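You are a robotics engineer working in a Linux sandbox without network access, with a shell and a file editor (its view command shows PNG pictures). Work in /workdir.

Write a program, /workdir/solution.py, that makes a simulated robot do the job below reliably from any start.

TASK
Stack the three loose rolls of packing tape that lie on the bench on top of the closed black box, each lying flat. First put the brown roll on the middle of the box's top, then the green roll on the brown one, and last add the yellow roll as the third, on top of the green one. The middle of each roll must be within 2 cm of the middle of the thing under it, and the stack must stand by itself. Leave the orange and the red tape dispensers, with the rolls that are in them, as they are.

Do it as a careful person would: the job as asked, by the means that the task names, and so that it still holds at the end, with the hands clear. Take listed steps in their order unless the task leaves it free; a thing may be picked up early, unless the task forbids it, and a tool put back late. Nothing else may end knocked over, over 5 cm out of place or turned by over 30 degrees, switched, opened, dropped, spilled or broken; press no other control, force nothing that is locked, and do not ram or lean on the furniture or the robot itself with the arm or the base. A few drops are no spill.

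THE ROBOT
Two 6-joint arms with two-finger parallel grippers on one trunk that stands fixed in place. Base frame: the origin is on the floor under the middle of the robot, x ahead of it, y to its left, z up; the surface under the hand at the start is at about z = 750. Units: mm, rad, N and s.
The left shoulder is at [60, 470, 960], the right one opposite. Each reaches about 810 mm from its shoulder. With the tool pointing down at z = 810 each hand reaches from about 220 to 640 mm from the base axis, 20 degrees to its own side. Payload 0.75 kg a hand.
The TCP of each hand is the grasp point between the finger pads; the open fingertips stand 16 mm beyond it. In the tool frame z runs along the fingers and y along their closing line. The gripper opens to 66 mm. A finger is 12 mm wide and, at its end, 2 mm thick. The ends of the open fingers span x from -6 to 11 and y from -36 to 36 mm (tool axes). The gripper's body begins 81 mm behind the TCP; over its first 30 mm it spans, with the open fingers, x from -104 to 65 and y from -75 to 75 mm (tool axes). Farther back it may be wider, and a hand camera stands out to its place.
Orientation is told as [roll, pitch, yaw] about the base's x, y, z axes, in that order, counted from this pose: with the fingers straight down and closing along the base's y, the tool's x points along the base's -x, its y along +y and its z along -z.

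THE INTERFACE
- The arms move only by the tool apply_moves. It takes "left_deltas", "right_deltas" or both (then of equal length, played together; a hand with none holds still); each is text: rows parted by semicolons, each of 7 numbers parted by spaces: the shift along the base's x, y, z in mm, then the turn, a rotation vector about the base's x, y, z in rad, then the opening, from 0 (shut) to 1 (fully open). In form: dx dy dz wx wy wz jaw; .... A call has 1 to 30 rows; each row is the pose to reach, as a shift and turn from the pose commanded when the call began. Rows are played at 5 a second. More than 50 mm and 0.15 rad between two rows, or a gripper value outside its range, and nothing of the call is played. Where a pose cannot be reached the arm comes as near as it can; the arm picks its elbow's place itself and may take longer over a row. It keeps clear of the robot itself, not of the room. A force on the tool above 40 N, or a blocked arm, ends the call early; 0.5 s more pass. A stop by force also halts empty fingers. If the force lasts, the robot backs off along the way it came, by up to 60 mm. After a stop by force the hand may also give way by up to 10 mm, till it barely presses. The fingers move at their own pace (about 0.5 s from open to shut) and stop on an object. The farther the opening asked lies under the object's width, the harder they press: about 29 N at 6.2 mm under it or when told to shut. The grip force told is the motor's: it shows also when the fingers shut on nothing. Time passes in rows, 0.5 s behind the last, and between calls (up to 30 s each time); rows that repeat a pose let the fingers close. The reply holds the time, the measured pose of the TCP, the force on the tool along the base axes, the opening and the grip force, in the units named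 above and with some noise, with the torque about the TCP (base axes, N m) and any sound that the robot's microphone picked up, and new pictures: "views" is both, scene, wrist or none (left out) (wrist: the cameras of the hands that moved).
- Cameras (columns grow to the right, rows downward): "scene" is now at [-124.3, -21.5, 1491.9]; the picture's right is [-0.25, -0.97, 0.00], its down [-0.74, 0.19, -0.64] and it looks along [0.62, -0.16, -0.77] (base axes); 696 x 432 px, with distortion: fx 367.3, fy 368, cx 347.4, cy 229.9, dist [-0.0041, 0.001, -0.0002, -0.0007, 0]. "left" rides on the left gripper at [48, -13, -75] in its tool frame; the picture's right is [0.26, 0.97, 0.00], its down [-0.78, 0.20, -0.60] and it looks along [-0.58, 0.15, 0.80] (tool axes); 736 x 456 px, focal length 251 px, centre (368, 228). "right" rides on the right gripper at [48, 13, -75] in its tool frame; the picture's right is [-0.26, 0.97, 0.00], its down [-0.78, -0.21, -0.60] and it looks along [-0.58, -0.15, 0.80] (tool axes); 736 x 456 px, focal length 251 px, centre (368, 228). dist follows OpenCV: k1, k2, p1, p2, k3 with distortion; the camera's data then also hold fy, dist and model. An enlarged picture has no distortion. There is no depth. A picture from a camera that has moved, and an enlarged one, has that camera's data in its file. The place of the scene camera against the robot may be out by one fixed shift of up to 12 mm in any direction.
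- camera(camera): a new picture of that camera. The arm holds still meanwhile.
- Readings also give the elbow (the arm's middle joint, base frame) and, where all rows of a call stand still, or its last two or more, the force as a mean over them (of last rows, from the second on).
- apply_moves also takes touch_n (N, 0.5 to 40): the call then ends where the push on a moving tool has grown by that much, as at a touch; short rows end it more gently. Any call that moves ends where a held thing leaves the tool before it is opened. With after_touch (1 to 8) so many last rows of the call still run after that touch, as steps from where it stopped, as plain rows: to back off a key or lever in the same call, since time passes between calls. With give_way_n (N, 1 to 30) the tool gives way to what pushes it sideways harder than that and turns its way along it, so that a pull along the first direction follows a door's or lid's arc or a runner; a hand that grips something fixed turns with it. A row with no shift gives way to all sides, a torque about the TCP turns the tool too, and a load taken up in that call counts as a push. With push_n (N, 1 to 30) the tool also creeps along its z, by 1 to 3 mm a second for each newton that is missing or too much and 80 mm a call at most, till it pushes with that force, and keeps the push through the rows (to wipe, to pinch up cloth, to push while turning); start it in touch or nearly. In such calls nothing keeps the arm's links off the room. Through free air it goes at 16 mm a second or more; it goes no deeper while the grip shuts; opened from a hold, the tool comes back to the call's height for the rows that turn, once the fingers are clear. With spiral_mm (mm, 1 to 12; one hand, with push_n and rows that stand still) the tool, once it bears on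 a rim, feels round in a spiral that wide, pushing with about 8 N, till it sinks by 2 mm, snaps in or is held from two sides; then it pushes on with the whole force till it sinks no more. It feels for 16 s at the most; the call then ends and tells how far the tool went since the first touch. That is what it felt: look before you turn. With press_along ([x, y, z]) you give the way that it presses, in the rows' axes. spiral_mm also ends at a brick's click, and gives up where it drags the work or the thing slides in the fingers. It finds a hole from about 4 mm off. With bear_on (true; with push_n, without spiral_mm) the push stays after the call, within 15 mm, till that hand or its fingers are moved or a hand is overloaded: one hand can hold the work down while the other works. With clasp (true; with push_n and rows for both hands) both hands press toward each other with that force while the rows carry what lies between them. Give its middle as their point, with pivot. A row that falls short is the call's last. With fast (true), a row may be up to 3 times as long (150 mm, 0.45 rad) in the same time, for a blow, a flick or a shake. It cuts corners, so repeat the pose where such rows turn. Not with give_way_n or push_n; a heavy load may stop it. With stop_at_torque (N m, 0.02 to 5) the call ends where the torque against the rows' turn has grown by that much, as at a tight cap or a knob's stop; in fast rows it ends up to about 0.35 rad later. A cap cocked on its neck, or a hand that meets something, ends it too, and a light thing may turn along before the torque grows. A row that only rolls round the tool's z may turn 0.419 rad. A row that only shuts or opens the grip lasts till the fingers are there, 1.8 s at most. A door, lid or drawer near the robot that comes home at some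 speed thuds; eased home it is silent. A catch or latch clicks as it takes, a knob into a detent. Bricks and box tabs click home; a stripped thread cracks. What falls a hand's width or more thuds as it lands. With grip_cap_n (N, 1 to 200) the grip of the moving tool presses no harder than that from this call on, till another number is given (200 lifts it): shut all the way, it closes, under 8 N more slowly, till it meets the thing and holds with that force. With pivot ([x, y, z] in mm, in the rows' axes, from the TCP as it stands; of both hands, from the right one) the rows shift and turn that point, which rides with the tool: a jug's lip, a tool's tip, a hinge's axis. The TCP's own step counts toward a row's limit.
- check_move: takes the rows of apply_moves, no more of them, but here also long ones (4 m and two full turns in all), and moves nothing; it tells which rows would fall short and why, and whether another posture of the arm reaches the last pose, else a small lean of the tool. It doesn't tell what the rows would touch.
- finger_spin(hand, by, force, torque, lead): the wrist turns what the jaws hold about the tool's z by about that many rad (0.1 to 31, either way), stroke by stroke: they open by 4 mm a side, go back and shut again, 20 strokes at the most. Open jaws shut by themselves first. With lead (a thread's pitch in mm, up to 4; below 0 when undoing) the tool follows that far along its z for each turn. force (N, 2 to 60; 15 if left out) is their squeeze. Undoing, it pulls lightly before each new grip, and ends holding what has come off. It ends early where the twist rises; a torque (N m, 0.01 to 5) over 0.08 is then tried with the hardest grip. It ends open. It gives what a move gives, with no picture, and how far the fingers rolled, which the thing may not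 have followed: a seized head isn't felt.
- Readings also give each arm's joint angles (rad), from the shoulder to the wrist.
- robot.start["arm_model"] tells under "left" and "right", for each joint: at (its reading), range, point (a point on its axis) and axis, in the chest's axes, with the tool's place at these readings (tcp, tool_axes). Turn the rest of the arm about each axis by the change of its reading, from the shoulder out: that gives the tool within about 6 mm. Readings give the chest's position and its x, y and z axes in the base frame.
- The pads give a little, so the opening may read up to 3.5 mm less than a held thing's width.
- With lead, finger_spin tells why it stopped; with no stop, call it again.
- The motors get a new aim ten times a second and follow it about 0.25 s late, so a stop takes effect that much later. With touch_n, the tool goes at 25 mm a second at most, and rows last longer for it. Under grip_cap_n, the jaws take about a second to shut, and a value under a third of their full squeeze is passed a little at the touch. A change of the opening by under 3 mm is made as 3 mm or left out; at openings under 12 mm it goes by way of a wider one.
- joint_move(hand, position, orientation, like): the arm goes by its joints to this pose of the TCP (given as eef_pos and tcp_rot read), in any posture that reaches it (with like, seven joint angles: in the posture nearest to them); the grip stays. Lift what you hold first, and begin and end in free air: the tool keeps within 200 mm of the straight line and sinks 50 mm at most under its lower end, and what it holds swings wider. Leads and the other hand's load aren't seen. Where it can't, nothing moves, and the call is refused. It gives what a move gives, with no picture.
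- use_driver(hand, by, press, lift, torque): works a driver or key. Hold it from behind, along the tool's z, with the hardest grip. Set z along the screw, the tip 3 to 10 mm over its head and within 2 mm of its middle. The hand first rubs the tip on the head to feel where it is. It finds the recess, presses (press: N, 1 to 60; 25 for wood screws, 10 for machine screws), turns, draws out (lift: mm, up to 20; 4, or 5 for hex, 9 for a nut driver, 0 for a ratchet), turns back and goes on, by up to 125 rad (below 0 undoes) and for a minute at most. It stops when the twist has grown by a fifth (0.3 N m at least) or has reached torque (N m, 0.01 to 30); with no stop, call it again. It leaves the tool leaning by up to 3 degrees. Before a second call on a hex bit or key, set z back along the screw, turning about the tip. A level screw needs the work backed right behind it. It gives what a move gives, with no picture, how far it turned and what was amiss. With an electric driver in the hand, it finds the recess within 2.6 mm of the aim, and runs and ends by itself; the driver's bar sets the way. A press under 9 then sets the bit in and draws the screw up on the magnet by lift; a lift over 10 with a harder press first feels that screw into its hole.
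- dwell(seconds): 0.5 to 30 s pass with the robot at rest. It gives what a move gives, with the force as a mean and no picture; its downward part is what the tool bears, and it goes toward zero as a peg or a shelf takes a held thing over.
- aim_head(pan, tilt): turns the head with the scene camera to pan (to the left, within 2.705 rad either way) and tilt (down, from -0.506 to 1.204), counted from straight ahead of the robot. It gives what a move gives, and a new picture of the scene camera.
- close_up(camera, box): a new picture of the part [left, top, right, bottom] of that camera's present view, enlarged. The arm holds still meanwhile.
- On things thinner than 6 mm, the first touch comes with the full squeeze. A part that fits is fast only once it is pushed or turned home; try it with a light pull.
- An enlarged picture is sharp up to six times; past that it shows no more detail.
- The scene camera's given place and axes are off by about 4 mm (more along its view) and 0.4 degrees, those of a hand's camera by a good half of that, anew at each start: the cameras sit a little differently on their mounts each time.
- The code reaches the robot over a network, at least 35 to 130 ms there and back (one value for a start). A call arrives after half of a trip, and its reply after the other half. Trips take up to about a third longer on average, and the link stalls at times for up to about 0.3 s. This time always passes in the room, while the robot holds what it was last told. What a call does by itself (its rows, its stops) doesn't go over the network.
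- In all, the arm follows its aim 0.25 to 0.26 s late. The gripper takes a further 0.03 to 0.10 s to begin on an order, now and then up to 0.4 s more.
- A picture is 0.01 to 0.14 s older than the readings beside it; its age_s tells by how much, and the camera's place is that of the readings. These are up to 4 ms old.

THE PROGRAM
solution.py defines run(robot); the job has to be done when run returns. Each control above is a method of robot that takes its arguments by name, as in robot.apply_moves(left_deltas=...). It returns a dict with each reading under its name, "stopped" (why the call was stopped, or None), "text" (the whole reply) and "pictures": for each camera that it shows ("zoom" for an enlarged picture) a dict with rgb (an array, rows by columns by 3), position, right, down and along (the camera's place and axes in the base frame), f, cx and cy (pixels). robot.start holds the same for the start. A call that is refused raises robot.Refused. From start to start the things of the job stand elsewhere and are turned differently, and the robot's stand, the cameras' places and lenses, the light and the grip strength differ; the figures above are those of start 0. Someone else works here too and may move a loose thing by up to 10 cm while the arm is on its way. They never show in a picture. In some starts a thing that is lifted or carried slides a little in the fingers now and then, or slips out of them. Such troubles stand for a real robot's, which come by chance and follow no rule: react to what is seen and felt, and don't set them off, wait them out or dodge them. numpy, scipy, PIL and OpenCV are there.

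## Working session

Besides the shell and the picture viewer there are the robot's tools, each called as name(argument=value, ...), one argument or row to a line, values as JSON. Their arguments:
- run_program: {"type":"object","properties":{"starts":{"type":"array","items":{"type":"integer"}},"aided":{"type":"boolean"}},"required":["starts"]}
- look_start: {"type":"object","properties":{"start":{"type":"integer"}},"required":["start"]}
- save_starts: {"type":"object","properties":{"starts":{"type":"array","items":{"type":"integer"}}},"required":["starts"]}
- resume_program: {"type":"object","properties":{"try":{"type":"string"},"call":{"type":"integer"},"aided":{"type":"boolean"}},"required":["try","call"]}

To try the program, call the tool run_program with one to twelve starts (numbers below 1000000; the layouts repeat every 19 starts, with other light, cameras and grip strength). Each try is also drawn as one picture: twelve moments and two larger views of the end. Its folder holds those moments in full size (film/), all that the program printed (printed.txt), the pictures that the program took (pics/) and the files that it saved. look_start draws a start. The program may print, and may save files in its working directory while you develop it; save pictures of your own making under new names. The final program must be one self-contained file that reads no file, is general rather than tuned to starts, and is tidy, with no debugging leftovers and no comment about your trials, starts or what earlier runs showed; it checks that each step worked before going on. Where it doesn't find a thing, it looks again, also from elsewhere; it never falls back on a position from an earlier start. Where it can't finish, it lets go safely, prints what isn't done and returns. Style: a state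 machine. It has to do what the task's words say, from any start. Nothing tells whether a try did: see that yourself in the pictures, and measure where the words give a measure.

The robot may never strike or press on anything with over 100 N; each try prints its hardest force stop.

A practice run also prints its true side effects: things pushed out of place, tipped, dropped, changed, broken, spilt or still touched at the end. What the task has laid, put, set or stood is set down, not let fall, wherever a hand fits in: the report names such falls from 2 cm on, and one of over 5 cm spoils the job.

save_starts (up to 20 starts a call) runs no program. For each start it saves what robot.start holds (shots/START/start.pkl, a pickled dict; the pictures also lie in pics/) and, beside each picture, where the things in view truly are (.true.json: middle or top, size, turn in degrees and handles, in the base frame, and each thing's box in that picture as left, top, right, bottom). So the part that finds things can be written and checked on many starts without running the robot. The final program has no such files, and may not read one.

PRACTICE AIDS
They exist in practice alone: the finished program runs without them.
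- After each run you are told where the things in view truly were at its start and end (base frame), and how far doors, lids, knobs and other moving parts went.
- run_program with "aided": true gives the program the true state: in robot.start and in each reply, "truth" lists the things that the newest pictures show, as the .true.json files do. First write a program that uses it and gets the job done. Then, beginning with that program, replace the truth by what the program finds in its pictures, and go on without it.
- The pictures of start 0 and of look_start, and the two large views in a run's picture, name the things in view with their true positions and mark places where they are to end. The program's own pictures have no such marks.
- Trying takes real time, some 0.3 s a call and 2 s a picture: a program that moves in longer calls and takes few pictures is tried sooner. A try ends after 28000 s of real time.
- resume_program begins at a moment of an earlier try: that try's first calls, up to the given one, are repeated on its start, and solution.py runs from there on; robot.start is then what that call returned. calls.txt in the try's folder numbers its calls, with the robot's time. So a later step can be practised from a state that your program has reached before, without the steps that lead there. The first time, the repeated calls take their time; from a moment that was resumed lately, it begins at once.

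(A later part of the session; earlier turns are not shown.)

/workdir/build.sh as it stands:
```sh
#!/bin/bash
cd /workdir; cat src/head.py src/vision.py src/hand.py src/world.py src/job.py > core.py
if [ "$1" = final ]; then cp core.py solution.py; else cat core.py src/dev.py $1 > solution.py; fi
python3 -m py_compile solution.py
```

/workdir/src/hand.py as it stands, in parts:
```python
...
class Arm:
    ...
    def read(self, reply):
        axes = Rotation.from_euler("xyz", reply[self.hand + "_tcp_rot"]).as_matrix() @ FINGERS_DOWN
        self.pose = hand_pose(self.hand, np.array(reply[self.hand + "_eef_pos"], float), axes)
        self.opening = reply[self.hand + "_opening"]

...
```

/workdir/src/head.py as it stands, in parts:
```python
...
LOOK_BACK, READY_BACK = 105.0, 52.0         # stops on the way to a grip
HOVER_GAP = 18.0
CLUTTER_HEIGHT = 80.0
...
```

```bash
cd /workdir && cat src/job.py src/dev.py
```

```text
# ---------------------------------------------------------------- the job

class Job:
    """The state machine. Each state does one step, checks it, and returns the next state."""

    def __init__(self, robot):
        self.robot = robot
        self.arms = {hand: Arm(robot, hand) for hand in SHOULDER}
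        self.head = Head(robot)
        self.bench = None       # the last survey
        self.plan = None
        self.holding = False
        self.shift = None       # from the scene camera's reckoning to that of the working arm
        self.laid = set()       # the rolls that were last let go resting in their seat
        self.failed = []        # hand poses at which a grip has failed
        self.rounds = 0
        self.trouble = None

    def run(self):
        state = self.clear_view
        while state is not None:
            try:
                state = state()
            except self.robot.Refused as refusal:
                self.trouble = f"the robot refused a call ({refusal})"
                state = None if state == self.give_up else self.give_up

    # ---- helpers

    @property
    def arm(self):
        return self.arms[self.plan.hand]

    @property
    def load(self):
        return (Roll(self.plan.colour), self.plan.grip) if self.holding else None

    def fingers_full(self):
        return 7 < self.arm.opening < 27

    def retry(self, trouble):
        """Note what went wrong, and begin again with a look at the bench."""
        print(f"{trouble}; looking again")
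        self.trouble = trouble
        return self.clear_view

    def park(self, arm):
        if np.linalg.norm((arm.pose - PARKED[arm.hand])[:3]) < 35:
            return
        if self.bench is None:
            arm.move([within_reach(arm.hand, raised(arm.pose, max(1040 - arm.pose[2], 0))), PARKED[arm.hand]])
        else:
            arm.move(route(self.bench, arm, PARKED[arm.hand], self.load if arm is self.arm else None))

    def sight_roll(self, expected, spread, tilt):
        """The roll as the hand's camera sees it, in the arm's reckoning, or None."""
        return measure(self.arm.look(), Roll(self.plan.colour), expected, [spread] * 3 + [tilt] * 3, 0.38, 4000)

    def check_grip(self):
        """Measure how the roll sits in the fingers now."""
        roll = self.sight_roll(roll_in(self.arm.pose, self.plan.grip), 5, 0.1)
        if roll is not None:
            self.plan.grip = grip_on(self.arm.pose, roll)

    def sight_load(self, height_spread):
        """The held roll as the scene camera sees it, or None, and the picture with hand and roll hidden."""
        expected = shifted(roll_in(self.arm.pose, self.plan.grip), -self.shift)
        view = self.head.close_up(self.plan.seat[:3] - 30 * UP, 130)
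        view.hide_balls(*hand_balls(self.arm.hand, shifted(self.arm.pose, -self.shift), self.arm.opening))
        shape = Roll(self.plan.colour)
        roll = measure(view, shape, expected, [8, 8, height_spread, 0.05, 0.05, 0.01], 0.3, 3000)
        if roll is not None:
            self.shift = self.shift + expected[:3] - roll[:3]
        view.hide_body(shape.corners(expected if roll is None else roll, 2))
        return roll, view

    def seat_is_there(self, view):
        """Whether the thing that is to carry the roll still stands where the survey saw it."""
        level = self.plan.level
        if level is None:
            return True
        if level == 0:
            shape, pose, spread = Box(), self.bench.box, [8, 8, 1, 0.08]
        else:
            shape, pose, spread = Roll(ORDER[level - 1], True), self.bench.rolls[ORDER[level - 1]], [6, 6, 1] + [0.005] * 3
        now = measure(view, shape, pose, spread, 0.25, 800)
        return now is not None and apart(now, pose) < 7

    def aim_load(self, roll, gap):
        """The hand pose that makes the held roll lie level, so far over its seat."""
        actual = roll_in(self.arm.pose, self.plan.grip) if roll is None else shifted(roll, self.shift)
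        goal = shifted(self.plan.seat, self.shift + gap * UP)
        return pose_for(self.arm.hand, grip_on(self.arm.pose, actual), goal, self.arm.pose)

    # ---- states

    def clear_view(self):
        """Take both hands out of the scene camera's way."""
        self.rounds += 1
        if self.rounds > MOST_ROUNDS:
            return self.give_up
        for arm in self.arms.values():
            self.park(arm)
        return self.lost_roll if self.holding and not self.fingers_full() else self.survey

    def survey(self):
        """Find the box, the stack on it and the loose rolls; turn the head if something is missing."""
        held = self.plan.colour if self.holding else None
        bench = None
        for aim in range(len(Head.AIMS)):
            self.head.aim(aim)
            overview = self.head.overview()
            if bench is None:
                found = self.head.find_box(overview)
                if found is None:
                    continue
                box, view = found
                stack = self.head.read_stack(view, box)
                if stack:
                    box = fit(view, Box(), box, [3, 3, 3, 0.02], 300)[0]
                bench, map_view = Bench(box, dict(zip(ORDER, stack)), len(stack)), overview
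            for colour in ORDER:
                if colour not in bench.rolls and colour != held:
                    pose = self.head.find_roll(overview, colour, bench.box)
                    if pose is not None:
                        bench.rolls[colour] = pose
            if held or bench.stacked == len(ORDER) or ORDER[bench.stacked] in bench.rolls:
                break
        self.head.aim(0)
        if bench is None:
            return self.retry("the black box was not found")
        bench.map_clutter(map_view)
        self.bench = bench
        return self.choose

    def choose(self):
        """Decide which roll goes where next."""
        bench = self.bench
        sound = 0
        while (sound < bench.stacked and ORDER[sound] in self.laid
               and apart(bench.rolls[ORDER[sound]], bench.seat(sound)) < STACK_TOLERANCE):
            sound += 1
        if sound == len(ORDER):
            return self.finish
        colour = ORDER[sound]
        in_the_way = [other for other in ORDER[sound + 1:] if other in bench.rolls
                      and apart(bench.rolls[other], bench.box) < 100 and bench.rolls[other][2] > bench.box[2]]
        if self.holding:
            fits = self.plan.colour == colour and not in_the_way
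            self.plan.level = sound if fits else None
            self.plan.seat = bench.seat(sound) if fits else bench.free_spots(self.arm.pose, None)[0]
            return self.carry
        if in_the_way:
            colour = max(in_the_way, key=lambda other: bench.rolls[other][2])
            seat, level = bench.free_spots(bench.box, colour)[0], None
        elif colour in bench.rolls:
            seat, level = bench.seat(sound), sound
        else:
            return self.retry(f"the {colour} roll was not found")
        self.plan = plan_transfer(bench, colour, seat, level, self.head.view.position, self.failed)
        if self.plan.cost > 80:
            return self.retry(f"no safe grip on the {colour} roll is within reach")
        print(f"taking the {colour} roll with the {self.plan.hand} hand")
        return self.approach

    def approach(self):
        """Bring the open fingers over the roll's wall, guided by the hand's camera."""
        arm, plan = self.arm, self.plan
        surveyed = roll_in(plan.pick, plan.grip)
        if not arm.move(route(self.bench, arm, backed_off(plan.pick, LOOK_BACK)), jaw=GRIP_OPENING):
            self.failed.append(plan.pick)
            return self.retry(f"the hand was stopped on its way to the {plan.colour} roll")
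        roll = self.sight_roll(surveyed, 11, 0.05)
        if roll is None or np.linalg.norm((roll - surveyed)[:3]) > 35:
            return self.retry(f"the {plan.colour} roll is not where it was")
        for _ in range(4):
            plan.pick = pose_for(arm.hand, plan.grip, roll, plan.pick)
            ready = backed_off(plan.pick, READY_BACK)
            off = (ready - arm.pose)[:3] @ tool_axes(ready)
            if np.hypot(*off[:2]) < 7 and off[2] < 12:
                self.shift = (roll - surveyed)[:3]
                return self.take
            arm.correct(backed_off(ready, max(-off[2], 0)), stride=20.0)
            roll = self.sight_roll(roll, 5, 0.04)
            if roll is None:
                return self.retry(f"the {plan.colour} roll is not where it was")
        self.failed.append(plan.pick)
        return self.retry(f"the hand did not come to rest over the {plan.colour} roll")

    def take(self):
        """Lower the fingers astride the wall, see that they are, and shut them."""
        arm, plan = self.arm, self.plan
        roll = roll_in(plan.pick, plan.grip)
        for _ in range(3):
            arm.correct(backed_off(plan.pick, min(READY_BACK - 10, np.linalg.norm((plan.pick - arm.pose)[:3]))),
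                        plan.pick, stride=12.0, touch_n=14)
            roll = self.sight_roll(roll, 4, 0.04)
            if roll is None:
                break
            plan.pick = pose_for(arm.hand, plan.grip, roll, arm.pose)
            off = (plan.pick - arm.pose)[:3] @ tool_axes(plan.pick)
            if np.hypot(*off[:2]) > 13:
                break
            if off[2] < 6:
                arm.set_jaw(0)
                if not self.fingers_full():
                    break
                plan.grip = grip_on(arm.pose, roll)
                self.holding = True
                self.laid.discard(plan.colour)
                return self.lift
        self.failed.append(plan.pick)
        arm.set_jaw(GRIP_OPENING)
        arm.move([within_reach(arm.hand, raised(backed_off(arm.pose, 60), RISE_LAG))], stride=20.0)
        return self.retry(f"the fingers did not get hold of the {plan.colour} roll")

    def lift(self):
        """Raise the roll off what it lay on, and see how it sits in the fingers."""
        self.arm.rise(25)
        if not self.fingers_full():
            return self.lost_roll
        self.check_grip()
        self.bench.rolls.pop(self.plan.colour)
        return self.carry

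    def carry(self):
        """Bring the roll to hover over its seat."""
        arm, plan = self.arm, self.plan
        poses = pose_for(arm.hand, plan.grip, plan.seat, arm.pose, SPINS)
        costs = place_costs(self.bench, arm.hand, plan.colour, poses, plan.seat, self.head.view.position)
        if costs.min() > 60 and plan.level is not None:
            plan.seat, plan.level = self.bench.free_spots(arm.pose, None)[0], None
            return self.carry
        goal = poses[np.argmin(costs + 0.1 * (poses[:, 5] - arm.pose[5]) ** 2)]
        goal = shifted(goal, self.shift * [0.5, 0.5, 1] + HOVER_GAP * UP)
        arrived = arm.move(route(self.bench, arm, goal, self.load, 40), stride=28.0)
        if not self.fingers_full():
            return self.lost_roll
        if not arrived:
            arm.rise(30)
            return self.retry(f"the hand was stopped while carrying the {plan.colour} roll")
        return self.align

    def align(self):
        """Centre and level the hovering roll over its seat, by the scene camera."""
        self.check_grip()
        for attempt in range(4):
            roll, view = self.sight_load(4)
            if attempt == 0 and not self.seat_is_there(view):
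                return self.retry("the stack is not where it was")
            goal = self.aim_load(roll, 9)
            if apart(goal, self.arm.pose) < AIM_TOLERANCE and np.hypot(*(goal - self.arm.pose)[3:5]) < 0.06:
                break
            self.arm.correct(goal, stride=10.0)
            if not self.fingers_full():
                return self.lost_roll
        self.hover = roll
        return self.lower

    def lower(self):
        """Lower the roll until the hand no longer follows its command, and see that it rests in its seat."""
        arm = self.arm
        goal = self.aim_load(self.hover, -3)
        free_lag = max(arm.lag, SINK_LAG)
        arm.correct(raised(goal, arm.lag - free_lag), stride=5.0)
        for _ in range(6):
            if not self.fingers_full():
                return self.lost_roll
            if arm.lag > free_lag + 5:
                roll, _ = self.sight_load(3)
                if roll is None or roll[2] < self.plan.seat[2] + 6 or arm.lag > free_lag + 14:
                    break
            arm.move([raised(arm.command, -5)], stride=5.0)
        else:
            arm.rise(40)
            return self.retry(f"the {self.plan.colour} roll did not come to rest on its seat")
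        if roll is not None and roll[2] > self.plan.seat[2] + 14:
            arm.rise(30)
            return self.retry(f"the {self.plan.colour} roll was held up above its seat")
        return self.release

    def release(self):
        """Open the fingers and draw them straight up out of the roll."""
        self.arm.set_jaw(RELEASE_OPENING)
        self.holding = False
        self.bench.rolls[self.plan.colour] = self.plan.seat
        if self.plan.level is not None:
            self.laid.add(self.plan.colour)
        self.arm.rise(55)
        return self.clear_view

    def lost_roll(self):
        """The roll has left the fingers: get clear of it and let it come to rest."""
        self.holding = False
        self.arm.set_jaw(RELEASE_OPENING)
        self.arm.rise(60)
        self.robot.dwell(seconds=2.0)
        return self.retry(f"the {self.plan.colour} roll slipped out of the fingers")

    def finish(self):
        offsets = [apart(self.bench.rolls[colour], self.bench.seat(level)) for level, colour in enumerate(ORDER)]
        print("done; off the middle by " + ", ".join(f"{c} {o:.0f} mm" for c, o in zip(ORDER, offsets)))

    def give_up(self):
        stacked = self.bench.stacked if self.bench else 0
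        print(f"not done: {self.trouble}; still to be stacked: {', '.join(ORDER[stacked:]) or 'none'}")


def run(robot):
    Job(robot).run()


# ---- DEV
import pickle as _pk, time as _tm
_LOG=[]; _NOTE=open('notes.txt','w'); _ST={'s':''}
np.set_printoptions(suppress=True,linewidth=200,precision=2)
def _note(*a): print(*a,file=_NOTE,flush=True)
class _Spy:
    def __init__(s,r): s.r=r; s.start=r.start; s.Refused=r.Refused
    def __getattr__(s,n):
        def f(**k):
            r=getattr(s.r,n)(**k); _LOG.append((n,_ST['s'],k,r))
            if r.get('truth'): _ST['T']=r['truth']
            if n=='apply_moves':
                h='left' if 'left_deltas' in k else 'right'
                _note(f" {len(_LOG)} move {h[0]} t{r['time_s']}",np.round(r[h+'_eef_pos']),'F',np.round(r[h+'_ft_force']),'o',r[h+'_opening'],(r['stopped'] or '')[:110],*[l[:90] for l in r['text'].split('\n') if 'reach' in l or 'sound' in l or 'heard' in l])
            return r
        return f
_measure=measure
def measure(view,shape,guess,spread,least=0.4,tries=2000):
    pose,score=fit(view,shape,guess,spread,tries); ok=shape.looks_right(view,pose)
    T=[t for t in _ST.get('T',[]) if t['name']==('tape box' if shape.colour=='black' else 'tape roll')]
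    tx=''
    if T:
        c=[np.array(t['centre'])+(50*UP if shape.colour=='black' else 0) for t in T]; i=np.argmin([np.linalg.norm(x-pose[:3]) for x in c]); tx=f"err {np.round(pose[:3]-c[i],1)} true {c[i]} tilt {T[i]['tilt']}"
    _note(f"   {len(_LOG)} see {shape.colour}{'*' if getattr(shape,'covered',0) else ''} {'cam' if view.focal[0]==251 else 'scn'} {np.round(pose[:3],1)} {pose[3:5]} d{np.linalg.norm((pose-guess)[:3]):.0f} s{score:.2f} {'' if ok else 'NOTRIGHT'} {'' if score>=least else 'LOW'} {tx}")
    return pose if score>=least and ok else None
def _wrap(n):
    f=getattr(Job,n)
    def g(self):
        _ST['s']=n; t=_tm.process_time(); _note(n.upper(), *([self.plan.hand,'cost %.1f'%self.plan.cost,'grip',self.plan.grip,'pick',self.plan.pick] if n=='approach' else []))
        if _HOOK: _HOOK(self,n)
        r=f(self); t=_tm.process_time()-t
        if t>4: _note('   cpu',round(t,1))
        return r
    setattr(Job,n,g)
_HOOK=None
for _n in 'clear_view survey choose approach take lift carry align lower release lost_roll finish give_up'.split(): _wrap(_n)
def run(robot):
    try: Job(_Spy(robot)).run()
    finally: _pk.dump((robot.start,_LOG),open('log.pkl','wb'))
```

```bash
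cd /workdir && python3 - <<'E'
import re
p='src/job.py'; s=open(p).read()
s=s.replace("plan.pick, stride=12.0, touch_n=14)","plan.pick, stride=10.0)")
s=s.replace("        self.failed = [] ","        self.hover = None       # the held roll as last seen over its seat\n        self.failed = [] ")
open(p,'w').write(s)
p='src/head.py'; s=open(p).read()
s=s.replace("HOVER_GAP = 18.0","HOVER_GAP = 26.0")
open(p,'w').write(s)
E
./build.sh; cat runs/005_start10/notes.txt | cut -c1-190 | head -70
```

```text
CLEAR_VIEW
 1 move l t3.2 [ 306.  399. 1066.] F [12. -5.  4.] o 66.1 
 2 move r t5.6 [ 304. -461. 1063.] F [13.  1.  5.] o 66.1 
SURVEY
   5 see black scn [368.8 -76.3 856.4] [0.09] d1 s0.81   err [-0.2  2.7  6.4] true [369. -79. 850.] tilt 0
   5 see yellow scn [ 383.9 -129.4  975. ] [ 0.08 -0.03] d2 s0.22  LOW err [  3.9 100.6 201. ] true [ 380. -230.  774.] tilt 0
   6 see brown scn [387.6 142.2 785.3] [0. 0.] d5 s0.66   err [-2.4  2.2 11.3] true [390. 140. 774.] tilt 0
   7 see green scn [ 376.2 -226.5  785.1] [0.01 0.  ] d3 s0.72   err [-3.8  3.5 11.1] true [ 380. -230.  774.] tilt 0
   8 see yellow scn [ 576.4 -197.5  784.8] [0. 0.] d3 s0.76   err [-3.6  2.5 10.8] true [ 580. -200.  774.] tilt 0
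CHOOSE
APPROACH left cost 4.3 grip [  6.44 -44.75   6.06  -0.54   0.    -0.84] pick [432.04 147.9  793.8   -0.57  -0.1   -1.4 ]
 9 move l t15.0 [420. 206. 884.] F [2. 0. 6.] o 44.1 
   10 see brown cam [394.4 140.8 768.4] [-0.04 -0.02] d18 s0.70   err [ 4.4  0.8 -5.6] true [390. 140. 774.] tilt 0
 11 move l t17.1 [429. 175. 820.] F [-10.   6.   5.] o 44.1 
   12 see brown cam [390.8 140.5 769.2] [-0.04 -0.03] d4 s0.57   err [ 0.8  0.5 -4.8] true [390. 140. 774.] tilt 0
TAKE
 13 move l t20.4 [435. 147. 779.] F [-9.  7.  6.] o 44.1 
   14 see brown cam [388.9 139.3 768.6] [-0.05 -0.03] d2 s0.63   err [-1.1 -0.7 -5.4] true [390. 140. 774.] tilt 0
 15 move l t22.1 [435. 145. 780.] F [-2.  2.  5.] o 15.7 
LIFT
 16 move l t23.5 [427. 149. 802.] F [  0.  -2. -11.] o 15.7 
   17 see brown cam [383.7 148.8 794.7] [ 0.01 -0.03] d6 s0.45   err [-1.3 -1.2 -4.3] true [385. 150. 799.] tilt 3
CARRY
 18 move l t27.8 [400. -48. 887.] F [ 2. -3.  5.] o 14.8 
ALIGN
   19 see brown cam [367.1 -77.  880.2] [-0.01  0.07] d2 s0.50   err [ -8.9 -10.    4.2] true [376. -67. 876.] tilt 2
   20 see brown scn [368.5 -62.8 892.1] [0.01 0.02] d14 s0.72   err [-7.5  4.2 16.1] true [376. -67. 876.] tilt 2
   20 see black scn [368.7 -76.2 857.2] [0.09] d1 s0.76   err [-0.3  2.8  7.2] true [369. -79. 850.] tilt 0
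 21 move l t30.0 [402. -57. 886.] F [-11.  19.   2.] o 14.8 
   22 see brown scn [373.4 -73.1 885.8] [0.01 0.01] d5 s0.75   err [-4.6  3.9 11.8] true [378. -77. 874.] tilt 0
LOWER
 23 move l t31.9 [402. -61. 885.] F [-2.  8. 10.] o 14.8 
   24 see brown scn [373.5 -76.5 884.5] [0.   0.01] d1 s0.75   err [-3.5  3.5 11.5] true [377. -80. 873.] tilt 0
RELEASE
 25 move l t33.5 [400. -63. 880.] F [-0.  2.  8.] o 37.7 
 26 move l t35.1 [398. -61. 922.] F [-1.  1. -9.] o 38.0 
CLEAR_VIEW
 27 move l t39.7 [ 301.  400. 1058.] F [10. -5.  7.] o 38.0 
SURVEY
   29 see black scn [367.6 -75.8 859. ] [0.09] d1 s0.66   err [-1.4  3.2  9. ] true [369. -79. 850.] tilt 0
   29 see yellow scn [ 381.3 -128.8  976.8] [ 0.08 -0.03] d3 s0.21  LOW err [  5.3 -49.8 102.8] true [376. -79. 874.] tilt 0
   29 see brown scn [373.5 -76.1 883.9] [0. 0.] d1 s0.86   err [-2.5  2.9  9.9] true [376. -79. 874.] tilt 0
   30 see green scn [ 376.1 -226.4  785.3] [0.01 0.  ] d2 s0.72   err [-3.9  3.6 11.3] true [ 380. -230.  774.] tilt 0
   31 see yellow scn [ 575.9 -197.4  785.2] [0. 0.] d2 s0.76   err [-4.1  2.6 11.2] true [ 580. -200.  774.] tilt 0
CHOOSE
APPROACH right cost 2.9 grip [ 2.5  45.75  4.   -0.    0.   -1.  ] pick [ 412.79 -253.89  789.09   -0.      0.01    0.87]
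 32 move r t45.8 [ 415. -253.  895.] F [2. 1. 6.] o 44.1 
   33 see green cam [ 377.9 -228.2  773.4] [-0.01 -0.  ] d12 s0.72   err [-2.1  1.8 -0.6] true [ 380. -230.  774.] tilt 0
 34 move r t47.9 [ 413. -256.  828.] F [4. 1. 6.] o 44.1 
   35 see green cam [ 376.9 -228.6  773. ] [-0.01 -0.  ] d1 s0.69   err [-3.1  1.4 -1. ] true [ 380. -230.  774.] tilt 0
TAKE
 36 move r t51.2 [ 413. -257.  776.] F [3. 2. 6.] o 44.1 
   37 see green cam [ 376.4 -228.4  773.1] [-0.01 -0.02] d1 s0.55   err [-3.6  1.6 -0.9] true [ 380. -230.  774.] tilt 0
 38 move r t52.9 [ 412. -257.  775.] F [2. 1. 7.] o 14.5 
LIFT
 39 move r t54.3 [ 404. -261.  800.] F [  5.   4. -11.] o 14.5 
   40 see green cam [ 367.  -231.1  799.7] [ 0.02 -0.04] d2 s0.48   err [-4.   1.9 -0.3] true [ 371. -233.  800.] tilt 2
CARRY
 41 move r t59.0 [ 384. -122.  936.] F [4. 3. 5.] o 14.2 
ALIGN
   42 see green cam [374.1 -76.  931.7] [0.01 0.02] d3 s0.59   err [-4.9  4.   0.7] true [379. -80. 931.] tilt 2
   43 see green scn [374.  -76.7 942.4] [0.02 0.04] d3 s0.74   err [-4.   3.3 11.4] true [378. -80. 931.] tilt 2
   43 see brown* scn [373.2 -76.2 884.1] [0. 0.] d0 s0.68   err [-2.8  2.8 10.1] true [376. -79. 874.] tilt 0
LOWER
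 44 move r t61.7 [ 384. -122.  923.] F [ 8. 10. 18.] o 14.2 
 45 move r t62.7 [ 384. -122.  923.] F [ 6.  6. 22.] o 14.2 
   46 see green scn [373.5 -75.9 932.8] [ 0.   -0.01] d2 s0.70   err [-4.5  3.1 11.8] true [378. -79. 921.] tilt 1
RELEASE
 47 move r t65.2 [ 384. -122.  924.] F [ 1. -1.  0.] o 38.0 
 48 move r t67.0 [ 384. -122.  973.] F [-1. -2. -8.] o 38.0 
```

run_program(
  starts=[2,3,4,5,6,7],
  aided=true,
)

```text
start 2: the program ran to its end; ended at 98 s after 76 calls; force stops 0; side effects: none; picture: runs/006_start2/film.png
truly, at the start (base frame, mm): tape roll middle [340.0, 190.0, 774.0], turned -90.0 degrees; tape box middle [319.0, -17.0, 800.0], turned -72.0 degrees; tape roll middle [330.0, -180.0, 774.0], turned -90.0 degrees; tape roll middle [530.0, -150.0, 774.0], turned -90.0 degrees; tape dispenser middle [374.0, -348.0, 783.0], turned -100.0 degrees; tape dispenser middle [651.0, -331.0, 783.0], turned 9.0 degrees; green tape roll middle [344.0, -319.0, 784.0], turned to -0.0 degrees (shut 0.0, open 360.0); used tape strip middle [643.0, 146.0, 768.0], its own corners [[663.0, 21.0, 750.0], [658.0, 272.0, 791.0], [620.0, 271.0, 777.0], [625.0, 20.0, 750.0]], 100% lying open; anti-slip strip pack middle [242.0, -365.0, 757.0], turned -89.0 degrees
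truly, at the end (base frame, mm): tape roll middle [323.0, -18.0, 874.0], turned -30.0 degrees; tape box middle [319.0, -17.0, 800.0], turned -72.0 degrees; tape roll middle [327.0, -16.0, 922.0], turned -91.0 degrees; tape roll middle [324.0, -14.0, 970.0], turned -71.0 degrees; tape dispenser middle [374.0, -348.0, 783.0], turned -100.0 degrees; tape dispenser middle [651.0, -331.0, 783.0], turned 9.0 degrees; green tape roll middle [344.0, -319.0, 784.0], turned to -0.0 degrees (shut 0.0, open 360.0); shoe box middle [412.0, -557.0, 790.0], turned -90.0 degrees; anti-slip strip pack middle [242.0, -365.0, 757.0], turned -89.0 degrees; stretch film roll middle [475.0, -569.0, 776.0], turned -120.0 degrees; yellow tape roll middle [633.0, -367.0, 784.0], turned to -0.0 degrees (shut 0.0, open 360.0)
truly, parts that move: green tape roll turns from 0 (shut) to 360 (open) degrees: -0 at the start, -0 to -0 on the way, -0 at the end; yellow tape roll turns from 0 (shut) to 360 (open) degrees: -0 at the start, -0 to -0 on the way, -0 at the end; tare key slides from 0 (shut) to 3 (open) mm: -0 at the start, -0 to -0 on the way, -0 at the end; scale power key slides from 0 (shut) to 3 (open) mm: -0 at the start, -0 to -0 on the way, -0 at the end; printer power key slides from 0 (shut) to 3 (open) mm: -0 at the start, -0 to -0 on the way, -0 at the end
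taking the brown roll with the left hand
taking the green roll with the right hand
taking the yellow roll with the right hand
done; off the middle by brown 3 mm, green 4 mm, yellow 2 mm

start 3: the program ran to its end; ended at 103 s after 76 calls; force stops 0; side effects: none; picture: runs/006_start3/film.png
truly, at the start (base frame, mm): tape roll middle [390.0, 140.0, 774.0], turned -90.0 degrees; tape box middle [355.0, -65.0, 800.0], turned -137.0 degrees; tape roll middle [380.0, -230.0, 774.0], turned -90.0 degrees; tape roll middle [580.0, -200.0, 774.0], turned -90.0 degrees; tape dispenser middle [478.0, -413.0, 783.0], turned -4.0 degrees; tape dispenser middle [744.0, -512.0, 783.0], turned -26.0 degrees; anti-slip strip pack middle [292.0, -415.0, 757.0], turned -89.0 degrees; green tape roll middle [452.0, -445.0, 784.0], turned to -0.0 degrees (shut 0.0, open 360.0); used tape strip middle [693.0, 96.0, 768.0], its own corners [[713.0, -29.0, 750.0], [708.0, 222.0, 791.0], [670.0, 221.0, 777.0], [675.0, -30.0, 750.0]], 100% lying open
truly, at the end (base frame, mm): tape roll middle [362.0, -67.0, 874.0], turned -49.0 degrees; tape box middle [355.0, -65.0, 800.0], turned -137.0 degrees; tape roll middle [365.0, -66.0, 922.0], turned -94.0 degrees; tape roll middle [366.0, -65.0, 970.0], turned -66.0 degrees; tape dispenser middle [478.0, -413.0, 783.0], turned -4.0 degrees; tape dispenser middle [744.0, -512.0, 783.0], turned -26.0 degrees; anti-slip strip pack middle [292.0, -415.0, 757.0], turned -89.0 degrees; green tape roll middle [452.0, -445.0, 784.0], turned to -0.0 degrees (shut 0.0, open 360.0); shoe box middle [462.0, -607.0, 790.0], turned -90.0 degrees; stretch film roll middle [525.0, -619.0, 776.0], turned -120.0 degrees
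truly, parts that move: green tape roll turns from 0 (shut) to 360 (open) degrees: -0 at the start, -0 to -0 on the way, -0 at the end; yellow tape roll turns from 0 (shut) to 360 (open) degrees: -0 at the start, -0 to -0 on the way, -0 at the end; tare key slides from 0 (shut) to 3 (open) mm: -0 at the start, -0 to -0 on the way, -0 at the end; scale power key slides from 0 (shut) to 3 (open) mm: -0 at the start, -0 to -0 on the way, -0 at the end; printer power key slides from 0 (shut) to 3 (open) mm: -0 at the start, -0 to -0 on the way, -0 at the end
taking the brown roll with the left hand
taking the green roll with the right hand
taking the yellow roll with the right hand
done; off the middle by brown 4 mm, green 3 mm, yellow 3 mm

start 4: the program ran to its end; ended at 97 s after 74 calls; force stops 0; side effects: none; picture: runs/006_start4/film.png
truly, at the start (base frame, mm): tape roll middle [340.0, 190.0, 774.0], turned -90.0 degrees; tape box middle [346.0, -18.0, 800.0], turned -165.0 degrees; tape roll middle [330.0, -180.0, 774.0], turned -90.0 degrees; tape roll middle [530.0, -150.0, 774.0], turned -90.0 degrees; tape dispenser middle [365.0, -369.0, 783.0], turned -90.0 degrees; tape dispenser middle [678.0, -418.0, 783.0], turned 93.0 degrees; used tape strip middle [642.0, 146.0, 768.0], its own corners [[663.0, 21.0, 750.0], [658.0, 272.0, 791.0], [620.0, 271.0, 777.0], [625.0, 20.0, 750.0]], 100% lying open; green tape roll middle [330.0, -346.0, 784.0], turned to -0.0 degrees (shut 0.0, open 360.0); anti-slip strip pack middle [242.0, -365.0, 757.0], turned -88.0 degrees
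truly, at the end (base frame, mm): tape roll middle [351.0, -21.0, 874.0], turned -73.0 degrees; tape box middle [346.0, -19.0, 800.0], turned -165.0 degrees; tape roll middle [354.0, -18.0, 922.0], turned -105.0 degrees; tape roll middle [355.0, -17.0, 970.0], turned -73.0 degrees; tape dispenser middle [365.0, -369.0, 783.0], turned -90.0 degrees; tape dispenser middle [678.0, -418.0, 783.0], turned 93.0 degrees; green tape roll middle [330.0, -346.0, 784.0], turned to -0.0 degrees (shut 0.0, open 360.0); shoe box middle [412.0, -557.0, 790.0], turned -90.0 degrees; anti-slip strip pack middle [242.0, -365.0, 757.0], turned -88.0 degrees; stretch film roll middle [475.0, -569.0, 776.0], turned -120.0 degrees
truly, parts that move: green tape roll turns from 0 (shut) to 360 (open) degrees: -0 at the start, -0 to -0 on the way, -0 at the end; yellow tape roll turns from 0 (shut) to 360 (open) degrees: -0 at the start, -0 to -0 on the way, -0 at the end; tare key slides from 0 (shut) to 3 (open) mm: -0 at the start, -0 to -0 on the way, -0 at the end; scale power key slides from 0 (shut) to 3 (open) mm: -0 at the start, -0 to -0 on the way, -0 at the end; printer power key slides from 0 (shut) to 3 (open) mm: -0 at the start, -0 to -0 on the way, -0 at the end
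taking the brown roll with the left hand
taking the green roll with the right hand
taking the yellow roll with the right hand
done; off the middle by brown 4 mm, green 5 mm, yellow 1 mm

start 5: the program ran to its end; ended at 110 s after 82 calls; force stops 0; side effects: none; picture: runs/006_start5/film.png
truly, at the start (base frame, mm): tape roll middle [340.0, 140.0, 774.0], turned -90.0 degrees; tape box middle [297.0, -76.0, 800.0], turned 161.0 degrees; tape roll middle [330.0, -230.0, 774.0], turned -90.0 degrees; tape roll middle [530.0, -200.0, 774.0], turned -90.0 degrees; tape dispenser middle [383.0, -415.0, 783.0], turned -96.0 degrees; tape dispenser middle [699.0, -453.0, 783.0], turned -16.0 degrees; green tape roll middle [351.0, -388.0, 784.0], turned to -0.0 degrees (shut 0.0, open 360.0); anti-slip strip pack middle [242.0, -415.0, 757.0], turned -88.0 degrees; yellow tape roll middle [668.0, -478.0, 784.0], turned to -0.0 degrees (shut 0.0, open 360.0)
truly, at the end (base frame, mm): tape roll middle [300.0, -82.0, 874.0], turned -58.0 degrees; tape box middle [297.0, -76.0, 800.0], turned 161.0 degrees; tape roll middle [301.0, -81.0, 922.0], turned -65.0 degrees; tape roll middle [300.0, -81.0, 970.0], turned -47.0 degrees; tape dispenser middle [383.0, -415.0, 783.0], turned -96.0 degrees; tape dispenser middle [699.0, -453.0, 783.0], turned -16.0 degrees; green tape roll middle [351.0, -388.0, 784.0], turned to -0.0 degrees (shut 0.0, open 360.0); anti-slip strip pack middle [242.0, -415.0, 757.0], turned -88.0 degrees; shoe box middle [412.0, -607.0, 790.0], turned -90.0 degrees; stretch film roll middle [475.0, -619.0, 776.0], turned -120.0 degrees
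truly, parts that move: green tape roll turns from 0 (shut) to 360 (open) degrees: -0 at the start, -0 to -0 on the way, -0 at the end; yellow tape roll turns from 0 (shut) to 360 (open) degrees: -0 at the start, -0 to -0 on the way, -0 at the end; tare key slides from 0 (shut) to 3 (open) mm: -0 at the start, -0 to -0 on the way, -0 at the end; scale power key slides from 0 (shut) to 3 (open) mm: -0 at the start, -0 to -0 on the way, -0 at the end; printer power key slides from 0 (shut) to 3 (open) mm: -0 at the start, -0 to -0 on the way, -0 at the end
taking the brown roll with the left hand
taking the green roll with the right hand
taking the yellow roll with the right hand
done; off the middle by brown 6 mm, green 2 mm, yellow 1 mm

start 6: the program ran to its end; ended at 97 s after 77 calls; force stops 0; side effects: none; picture: runs/006_start6/film.png
truly, at the start (base frame, mm): tape roll middle [340.0, 190.0, 774.0], turned -90.0 degrees; tape box middle [318.0, -19.0, 800.0], turned -93.0 degrees; tape roll middle [330.0, -180.0, 774.0], turned -90.0 degrees; tape roll middle [530.0, -150.0, 774.0], turned -90.0 degrees; tape dispenser middle [368.0, -339.0, 783.0], turned 4.0 degrees; tape dispenser middle [671.0, -430.0, 783.0], turned -68.0 degrees; green tape roll middle [347.0, -375.0, 784.0], turned to -0.0 degrees (shut 0.0, open 360.0); anti-slip strip pack middle [242.0, -365.0, 757.0], turned -88.0 degrees; used tape strip middle [642.0, 146.0, 768.0], its own corners [[663.0, 21.0, 750.0], [658.0, 272.0, 791.0], [620.0, 271.0, 777.0], [625.0, 20.0, 750.0]], 100% lying open
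truly, at the end (base frame, mm): tape roll middle [320.0, -20.0, 874.0], turned -71.0 degrees; tape box middle [318.0, -19.0, 800.0], turned -93.0 degrees; tape roll middle [325.0, -20.0, 922.0], turned -60.0 degrees; tape roll middle [323.0, -20.0, 970.0], turned -66.0 degrees; tape dispenser middle [368.0, -339.0, 783.0], turned 4.0 degrees; tape dispenser middle [671.0, -430.0, 783.0], turned -68.0 degrees; green tape roll middle [347.0, -375.0, 784.0], turned to -0.0 degrees (shut 0.0, open 360.0); shoe box middle [412.0, -557.0, 790.0], turned -90.0 degrees; anti-slip strip pack middle [242.0, -365.0, 757.0], turned -88.0 degrees; stretch film roll middle [475.0, -569.0, 776.0], turned -120.0 degrees; yellow tape roll middle [632.0, -420.0, 784.0], turned to -0.0 degrees (shut 0.0, open 360.0)
truly, parts that move: green tape roll turns from 0 (shut) to 360 (open) degrees: -0 at the start, -0 to -0 on the way, -0 at the end; yellow tape roll turns from 0 (shut) to 360 (open) degrees: -0 at the start, -0 to -0 on the way, -0 at the end; tare key slides from 0 (shut) to 3 (open) mm: -0 at the start, -0 to -0 on the way, -0 at the end; scale power key slides from 0 (shut) to 3 (open) mm: -0 at the start, -0 to -0 on the way, -0 at the end; printer power key slides from 0 (shut) to 3 (open) mm: -0 at the start, -0 to -0 on the way, -0 at the end
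taking the brown roll with the left hand
taking the green roll with the right hand
taking the yellow roll with the right hand
done; off the middle by brown 1 mm, green 3 mm, yellow 1 mm

start 7: the program ran to its end; ended at 97 s after 75 calls; force stops 0; side effects: none; picture: runs/006_start7/film.png
truly, at the start (base frame, mm): tape roll middle [340.0, 190.0, 774.0], turned -90.0 degrees; tape box middle [320.0, -24.0, 800.0], turned -19.0 degrees; tape roll middle [330.0, -180.0, 774.0], turned -90.0 degrees; tape roll middle [530.0, -150.0, 774.0], turned -90.0 degrees; tape dispenser middle [365.0, -369.0, 783.0], turned -90.0 degrees; tape dispenser middle [703.0, -424.0, 783.0], turned -171.0 degrees; used tape strip middle [642.0, 146.0, 768.0], its own corners [[663.0, 21.0, 750.0], [658.0, 272.0, 791.0], [620.0, 271.0, 777.0], [625.0, 20.0, 750.0]], 100% lying open; green tape roll middle [330.0, -346.0, 784.0], turned to -0.0 degrees (shut 0.0, open 360.0); anti-slip strip pack middle [242.0, -365.0, 757.0], turned -88.0 degrees
truly, at the end (base frame, mm): tape roll middle [324.0, -25.0, 874.0], turned -72.0 degrees; tape box middle [320.0, -24.0, 800.0], turned -19.0 degrees; tape roll middle [328.0, -21.0, 922.0], turned -118.0 degrees; tape roll middle [327.0, -21.0, 970.0], turned -85.0 degrees; tape dispenser middle [365.0, -369.0, 783.0], turned -90.0 degrees; tape dispenser middle [703.0, -424.0, 783.0], turned -171.0 degrees; green tape roll middle [330.0, -346.0, 784.0], turned to -0.0 degrees (shut 0.0, open 360.0); shoe box middle [412.0, -557.0, 790.0], turned -90.0 degrees; anti-slip strip pack middle [242.0, -365.0, 757.0], turned -88.0 degrees; stretch film roll middle [475.0, -569.0, 776.0], turned -120.0 degrees
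truly, parts that move: green tape roll turns from 0 (shut) to 360 (open) degrees: -0 at the start, -0 to -0 on the way, -0 at the end; yellow tape roll turns from 0 (shut) to 360 (open) degrees: -0 at the start, -0 to -0 on the way, -0 at the end; tare key slides from 0 (shut) to 3 (open) mm: -0 at the start, -0 to -0 on the way, -0 at the end; scale power key slides from 0 (shut) to 3 (open) mm: -0 at the start, -0 to -0 on the way, -0 at the end; printer power key slides from 0 (shut) to 3 (open) mm: -0 at the start, -0 to -0 on the way, -0 at the end
taking the brown roll with the left hand
taking the green roll with the right hand
taking the yellow roll with the right hand
done; off the middle by brown 3 mm, green 6 mm, yellow 2 mm
```

```bash
cd /workdir && cat > stats.py <<'E'
import sys,re,glob,numpy as np
np.set_printoptions(suppress=True,precision=1,linewidth=200)
for d in sys.argv[1:]:
    L=open(d+'/notes.txt').read().split('\n')
    st='';box=[];roll=[];top=[]
    for l in L:
        if l and l[0]!=' ': st=l.split()[0]
        m=re.search(r'see (\w+)(\*?) (\w+) .*? s([\d.]+) +err \[(.*?)\] true \[(.*?)\]',l)
        if m and m[3]=='scn' and st=='SURVEY':
            e=np.array(m[5].split(),float); t=np.array(m[6].split(),float)
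            if m[1]=='black': box.append(e)
            elif t[2]<800: roll.append(e)
            elif not m[2]: top.append(e)
    print(d,'bench rolls',np.mean(roll,0),'tops',np.mean(top,0),'box-top',*[b-np.mean(top,0) for b in box])
E
python3 stats.py runs/005_* runs/006_*; grep -h "cpu" runs/006_*/notes.txt | sort | uniq -c | sort -rn | head -5; for d in runs/006_*; do echo $d; grep -A3 "^ALIGN" $d/notes.txt | grep "scn" | grep -v '\*' | grep -v black | sed 's/.*true//' | tr '\n' ' '; echo; done
```

```text
runs/005_start1 bench rolls [-7.9 -7.5  0.9] tops [-6.2 -7.2 -0.1] box-top [ 1.7 -0.2 -3. ] [ 0.8  0.  -0.9] [ 1.4 -0.1 -2. ] [0.1 0.1 1.1]
runs/005_start10 bench rolls [-3.7  2.8 11.1] tops [-2.9  3.2 10.1] box-top [ 2.7 -0.5 -3.7] [ 1.5 -0.  -1.1] [ 1.7 -0.  -1.3] [ 1.6 -0.  -1.2] [ 1.7 -0.  -1.4]
runs/006_start2 bench rolls [-9.2  8.9 13.9] tops [-9.1  8.1 13. ] box-top [ 2.8  0.  -5.3] [ 1.4  0.3 -1.3] [ 1.4  0.4 -1.1] [ 1.6  0.3 -1.3]
runs/006_start3 bench rolls [11.  -3.1  1.9] tops [10.1 -3.  -0.2] box-top [ 5.3 -2.5 -7.6] [ 3.3 -1.6 -3.5] [ 3.4 -1.6 -3.7] [ 3.4 -1.6 -3.7]
runs/006_start4 bench rolls [ 0.5 -2.1 -1.9] tops [-0.1 -2.3 -1.5] box-top [ 2.1 -0.5 -3.8] [ 1.6 -0.5 -2. ] [ 1.6 -0.5 -2. ] [ 1.6 -0.5 -2. ]
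runs/006_start5 bench rolls [-3.5  2.1 -5.5] tops [-2.6  2.7 -5. ] box-top [-0.9 -0.4 -0.1] [-0.9 -0.6  1.8] [-1.  -0.6  2.6] [-0.7 -0.6  2.1]
runs/006_start6 bench rolls [12.8  8.2  3. ] tops [10.7  7.9  2.8] box-top [ 2.9 -0.1 -2.1] [ 2.2 -0.2  1.3] [ 2.4 -0.1  1. ] [ 2.2 -0.1  1.3]
runs/006_start7 bench rolls [3.4 0.9 3.6] tops [3.8 0.2 3.2] box-top [ 1.4  0.2 -2.3] [ 0.9  0.1 -0.9] [ 1.   0.1 -1.2] [ 0.6  0.2 -0.3]
runs/006_start2
 [321.  -7. 889.] tilt 2  [319. -16. 943.] tilt 4  [322. -13. 973.] tilt 3 
runs/006_start3
 [364. -60. 883.] tilt 4  [366. -66. 939.] tilt 2  [368. -66. 974.] tilt 2 
runs/006_start4
 [350. -15. 889.] tilt 4  [351. -22. 940.] tilt 1  [353. -22. 972.] tilt 2 
runs/006_start5
 [289. -69. 896.] tilt 3  [297. -81. 948.] tilt 1  [300. -81. 979.] tilt 1 
runs/006_start6
 [329.  -9. 894.] tilt 5  [322. -21. 948.] tilt 4  [328. -24. 977.] tilt 5 
runs/006_start7
 [324. -21. 893.] tilt 1  [329. -30. 943.] tilt 2  [337. -26. 976.] tilt 3 
```

```bash
cd /workdir && grep -v "see" runs/006_start5/notes.txt | cut -c1-140
```

```text
CLEAR_VIEW
 1 move l t3.0 [ 302.  401. 1065.] F [10. -4.  4.] o 66.0 
 2 move r t5.6 [ 303. -459. 1062.] F [13.  2.  5.] o 66.0 
SURVEY
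CHOOSE
APPROACH left cost 3.3 grip [  4.54 -44.75   5.06  -0.37   0.    -0.93] pick [382.13 146.68 775.27  -0.38  -0.05  -1.39]
 9 move l t14.3 [376. 188. 874.] F [ 3. -1.  7.] o 44.0 
 11 move l t16.1 [379. 166. 819.] F [-9.  8.  3.] o 44.0 
 13 move l t17.7 [382. 164. 821.] F [-6.  6. -5.] o 44.0 
TAKE
 15 move l t20.1 [388. 143. 784.] F [-9. 10.  6.] o 44.0 
 17 move l t21.8 [385. 142. 778.] F [-8.  7.  4.] o 44.0 
 19 move l t23.7 [386. 140. 778.] F [-11.   9.   4.] o 13.4 
LIFT
 20 move l t25.1 [378. 147. 802.] F [  2.  -4. -12.] o 13.4 
CARRY
 22 move l t29.5 [326. -47. 898.] F [ 2. -4.  5.] o 13.4 
ALIGN
 25 move l t31.6 [331. -53. 883.] F [-8. 17. -1.] o 13.4 
LOWER
 27 move l t33.6 [333. -58. 878.] F [ 2. -6. 11.] o 13.2 
 28 move l t34.7 [333. -59. 878.] F [ 0. -3. 14.] o 13.2 
RELEASE
 30 move l t36.8 [333. -60. 878.] F [-1.  0. -0.] o 38.5 
 31 move l t38.6 [329. -55. 920.] F [-2.  1. -8.] o 38.5 
CLEAR_VIEW
 32 move l t43.0 [ 300.  400. 1058.] F [11. -3.  7.] o 38.5 
SURVEY
CHOOSE
APPROACH right cost 1.8 grip [ 2.5  45.75  4.   -0.    0.   -1.  ] pick [ 351.81 -265.49  772.46    0.      0.01    0.52]
 37 move r t48.9 [ 353. -268.  879.] F [2. 1. 6.] o 44.0 
 39 move r t50.8 [ 356. -269.  830.] F [-0. -1.  6.] o 44.0 
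TAKE
 41 move r t53.4 [ 355. -269.  777.] F [5. 1. 7.] o 44.0 
 43 move r t55.1 [ 355. -269.  777.] F [-2. -3.  6.] o 16.3 
LIFT
 44 move r t56.5 [ 347. -274.  805.] F [ -1.   0. -13.] o 16.1 
CARRY
 46 move r t60.9 [ 334. -110.  949.] F [3. 2. 5.] o 16.1 
ALIGN
LOWER
 49 move r t63.9 [ 335. -110.  923.] F [3. 2. 5.] o 16.3 
 50 move r t64.9 [ 335. -109.  920.] F [ 2. -1. 16.] o 16.3 
 51 move r t65.9 [ 336. -109.  916.] F [2. 3. 4.] o 16.1 
 52 move r t67.0 [ 336. -110.  911.] F [ 1.  0. 15.] o 16.1 
 53 move r t68.0 [ 336. -109.  907.] F [ 0.  1. 13.] o 15.4 
 54 move r t69.0 [ 337. -108.  906.] F [ 4.  5. 20.] o 15.2 
RELEASE
 56 move r t71.4 [ 337. -108.  907.] F [-3. -3. -1.] o 38.1 
 57 move r t73.3 [ 335. -110.  959.] F [-1.  1. -9.] o 38.1 
CLEAR_VIEW
 58 move r t77.3 [ 302. -460. 1058.] F [12.  1.  6.] o 38.1 
SURVEY
CHOOSE
APPROACH right cost 1.9 grip [ 2.5 44.7  4.  -0.   0.  -1. ] pick [ 528.87 -242.71  771.75    0.      0.01    0.  ]
 62 move r t83.1 [ 529. -243.  874.] F [4. 2. 4.] o 44.0 
 64 move r t85.0 [ 533. -246.  831.] F [3. 2. 6.] o 44.0 
TAKE
 66 move r t87.6 [ 531. -247.  779.] F [4. 1. 5.] o 44.0 
 68 move r t89.3 [ 531. -247.  778.] F [10.  5.  8.] o 14.7 
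LIFT
 69 move r t90.8 [ 523. -251.  793.] F [10.  6. -9.] o 14.5 
CARRY
 71 move r t95.6 [ 331. -114.  982.] F [13. 16.  1.] o 14.5 
ALIGN
LOWER
 74 move r t98.8 [ 331. -114.  972.] F [ 7.  4. 14.] o 14.7 
 75 move r t99.9 [ 332. -114.  971.] F [ 3.  2. 18.] o 14.7 
 76 move r t100.9 [ 332. -114.  970.] F [ 4.  3. 19.] o 14.7 
RELEASE
 78 move r t103.8 [ 332. -114.  970.] F [-2. -2. -2.] o 37.4 
 79 move r t105.7 [ 331. -114. 1023.] F [-1.  1. -7.] o 37.4 
CLEAR_VIEW
 80 move r t109.3 [ 302. -460. 1055.] F [13. -0.  8.] o 37.4 
SURVEY
CHOOSE
FINISH
```

```bash
cd /workdir && sed -n '/ 44 move/,/ 58 move/p' runs/006_start5/notes.txt | cut -c1-170; for d in runs/006_start[23467]; do echo $d; sed -n '/^LOWER/,/^RELEASE/p' $d/notes.txt | grep -v "^[A-Z]" | sed 's/ *[0-9]* see.*true/      true/' | cut -c1-80; done
```

```text
 44 move r t56.5 [ 347. -274.  805.] F [ -1.   0. -13.] o 16.1 
   45 see green cam [ 321.8 -236.6  804.5] [0.05 0.01] d2 s0.54   err [-0.2 -1.6  0.5] true [ 322. -235.  804.] tilt 3
CARRY
 46 move r t60.9 [ 334. -110.  949.] F [3. 2. 5.] o 16.1 
ALIGN
   47 see green cam [297.2 -82.7 948.1] [ 0.01 -0.01] d1 s0.58   err [ 0.2 -1.7  0.1] true [297. -81. 948.] tilt 1
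   48 see green scn [294.  -78.8 942.7] [ 0.01 -0.02] d1 s0.72   err [-3.   2.2 -5.3] true [297. -81. 948.] tilt 1
   48 see brown* scn [294.3 -78.2 869.1] [ 0.01 -0.  ] d0 s0.67   err [-2.7  2.8 -4.9] true [297. -81. 874.] tilt 0
LOWER
 49 move r t63.9 [ 335. -110.  923.] F [3. 2. 5.] o 16.3 
 50 move r t64.9 [ 335. -109.  920.] F [ 2. -1. 16.] o 16.3 
 51 move r t65.9 [ 336. -109.  916.] F [2. 3. 4.] o 16.1 
 52 move r t67.0 [ 336. -110.  911.] F [ 1.  0. 15.] o 16.1 
 53 move r t68.0 [ 336. -109.  907.] F [ 0.  1. 13.] o 15.4 
 54 move r t69.0 [ 337. -108.  906.] F [ 4.  5. 20.] o 15.2 
   55 see green scn [300.8 -78.8 912.3] [ 0.02 -0.03] d14 s0.70   err [ 0.8  2.2 -9.7] true [300. -81. 922.] tilt 1
RELEASE
 56 move r t71.4 [ 337. -108.  907.] F [-3. -3. -1.] o 38.1 
 57 move r t73.3 [ 335. -110.  959.] F [-1.  1. -9.] o 38.1 
CLEAR_VIEW
 58 move r t77.3 [ 302. -460. 1058.] F [12.  1.  6.] o 38.1 
runs/006_start2
 23 move l t28.6 [312.  20. 875.] F [-6. 13. 12.] o 12.8 
      true [323. -18. 873.] tilt 0
 46 move r t58.3 [359. -45. 922.] F [ 6.  9. 16.] o 15.5 
 47 move r t59.3 [360. -44. 922.] F [ 5.  7. 19.] o 15.5 
      true [328. -15. 921.] tilt 1
 69 move r t89.2 [360. -41. 977.] F [ 6.  8. 15.] o 14.6 
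 70 move r t90.3 [361. -41. 976.] F [ 5. 10. 19.] o 14.8 
      true [324. -14. 969.] tilt 0
runs/006_start3
 25 move l t33.5 [385. -37. 885.] F [-10.  19.  10.] o 15.8 
      true [363. -67. 873.] tilt 0
 27 move l t35.0 [386. -39. 885.] F [-11.  20.  13.] o 15.8 
      true [363. -69. 873.] tilt 0
 48 move r t64.1 [ 385. -110.  923.] F [ 8.  9. 21.] o 15.5 
      true [365. -66. 922.] tilt 1
 70 move r t94.7 [401. -98. 976.] F [ 2.  4. 15.] o 13.0 
      true [366. -65. 970.] tilt 2
runs/006_start4
 23 move l t28.9 [375.  20. 871.] F [-12.  21.  11.] o 14.4 
      true [351. -20. 873.] tilt 0
 44 move r t56.7 [386. -51. 915.] F [ 6.  7. 16.] o 14.0 
      true [354. -19. 921.] tilt 0
 68 move r t88.5 [391. -45. 973.] F [ 4.  6. 18.] o 16.4 
      true [355. -17. 972.] tilt 3
runs/006_start6
 23 move l t28.3 [341.  15. 882.] F [ 6. -8. 14.] o 12.5 
 24 move l t29.3 [341.  15. 881.] F [ 7. -9. 17.] o 12.5 
      true [320. -20. 873.] tilt 1
 47 move r t58.2 [353. -43. 928.] F [ 7. 10. 16.] o 15.4 
 48 move r t59.2 [353. -43. 928.] F [ 5.  8. 19.] o 15.4 
      true [324. -20. 921.] tilt 1
 70 move r t88.6 [358. -34. 979.] F [ 3.  6. 12.] o 15.4 
 71 move r t89.6 [357. -34. 979.] F [ 5.  6. 17.] o 15.7 
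      true [323. -20. 970.] tilt 1
runs/006_start7
 21 move l t27.1 [345.   9. 875.] F [ 4. -8. 14.] o 13.0 
      true [324. -25. 873.] tilt 0
 44 move r t55.4 [333. -65. 922.] F [ 4.  4. 16.] o 17.0 
 45 move r t56.4 [334. -64. 922.] F [ 6.  6. 20.] o 17.0 
      true [328. -22. 921.] tilt 0
 67 move r t85.8 [339. -59. 969.] F [ 6. 10. 17.] o 13.2 
 68 move r t86.8 [339. -59. 965.] F [ 4.  4. 12.] o 13.4 
 69 move r t87.8 [339. -58. 964.] F [ 0.  3. 21.] o 13.2 
      true [327. -22. 970.] tilt 1
```

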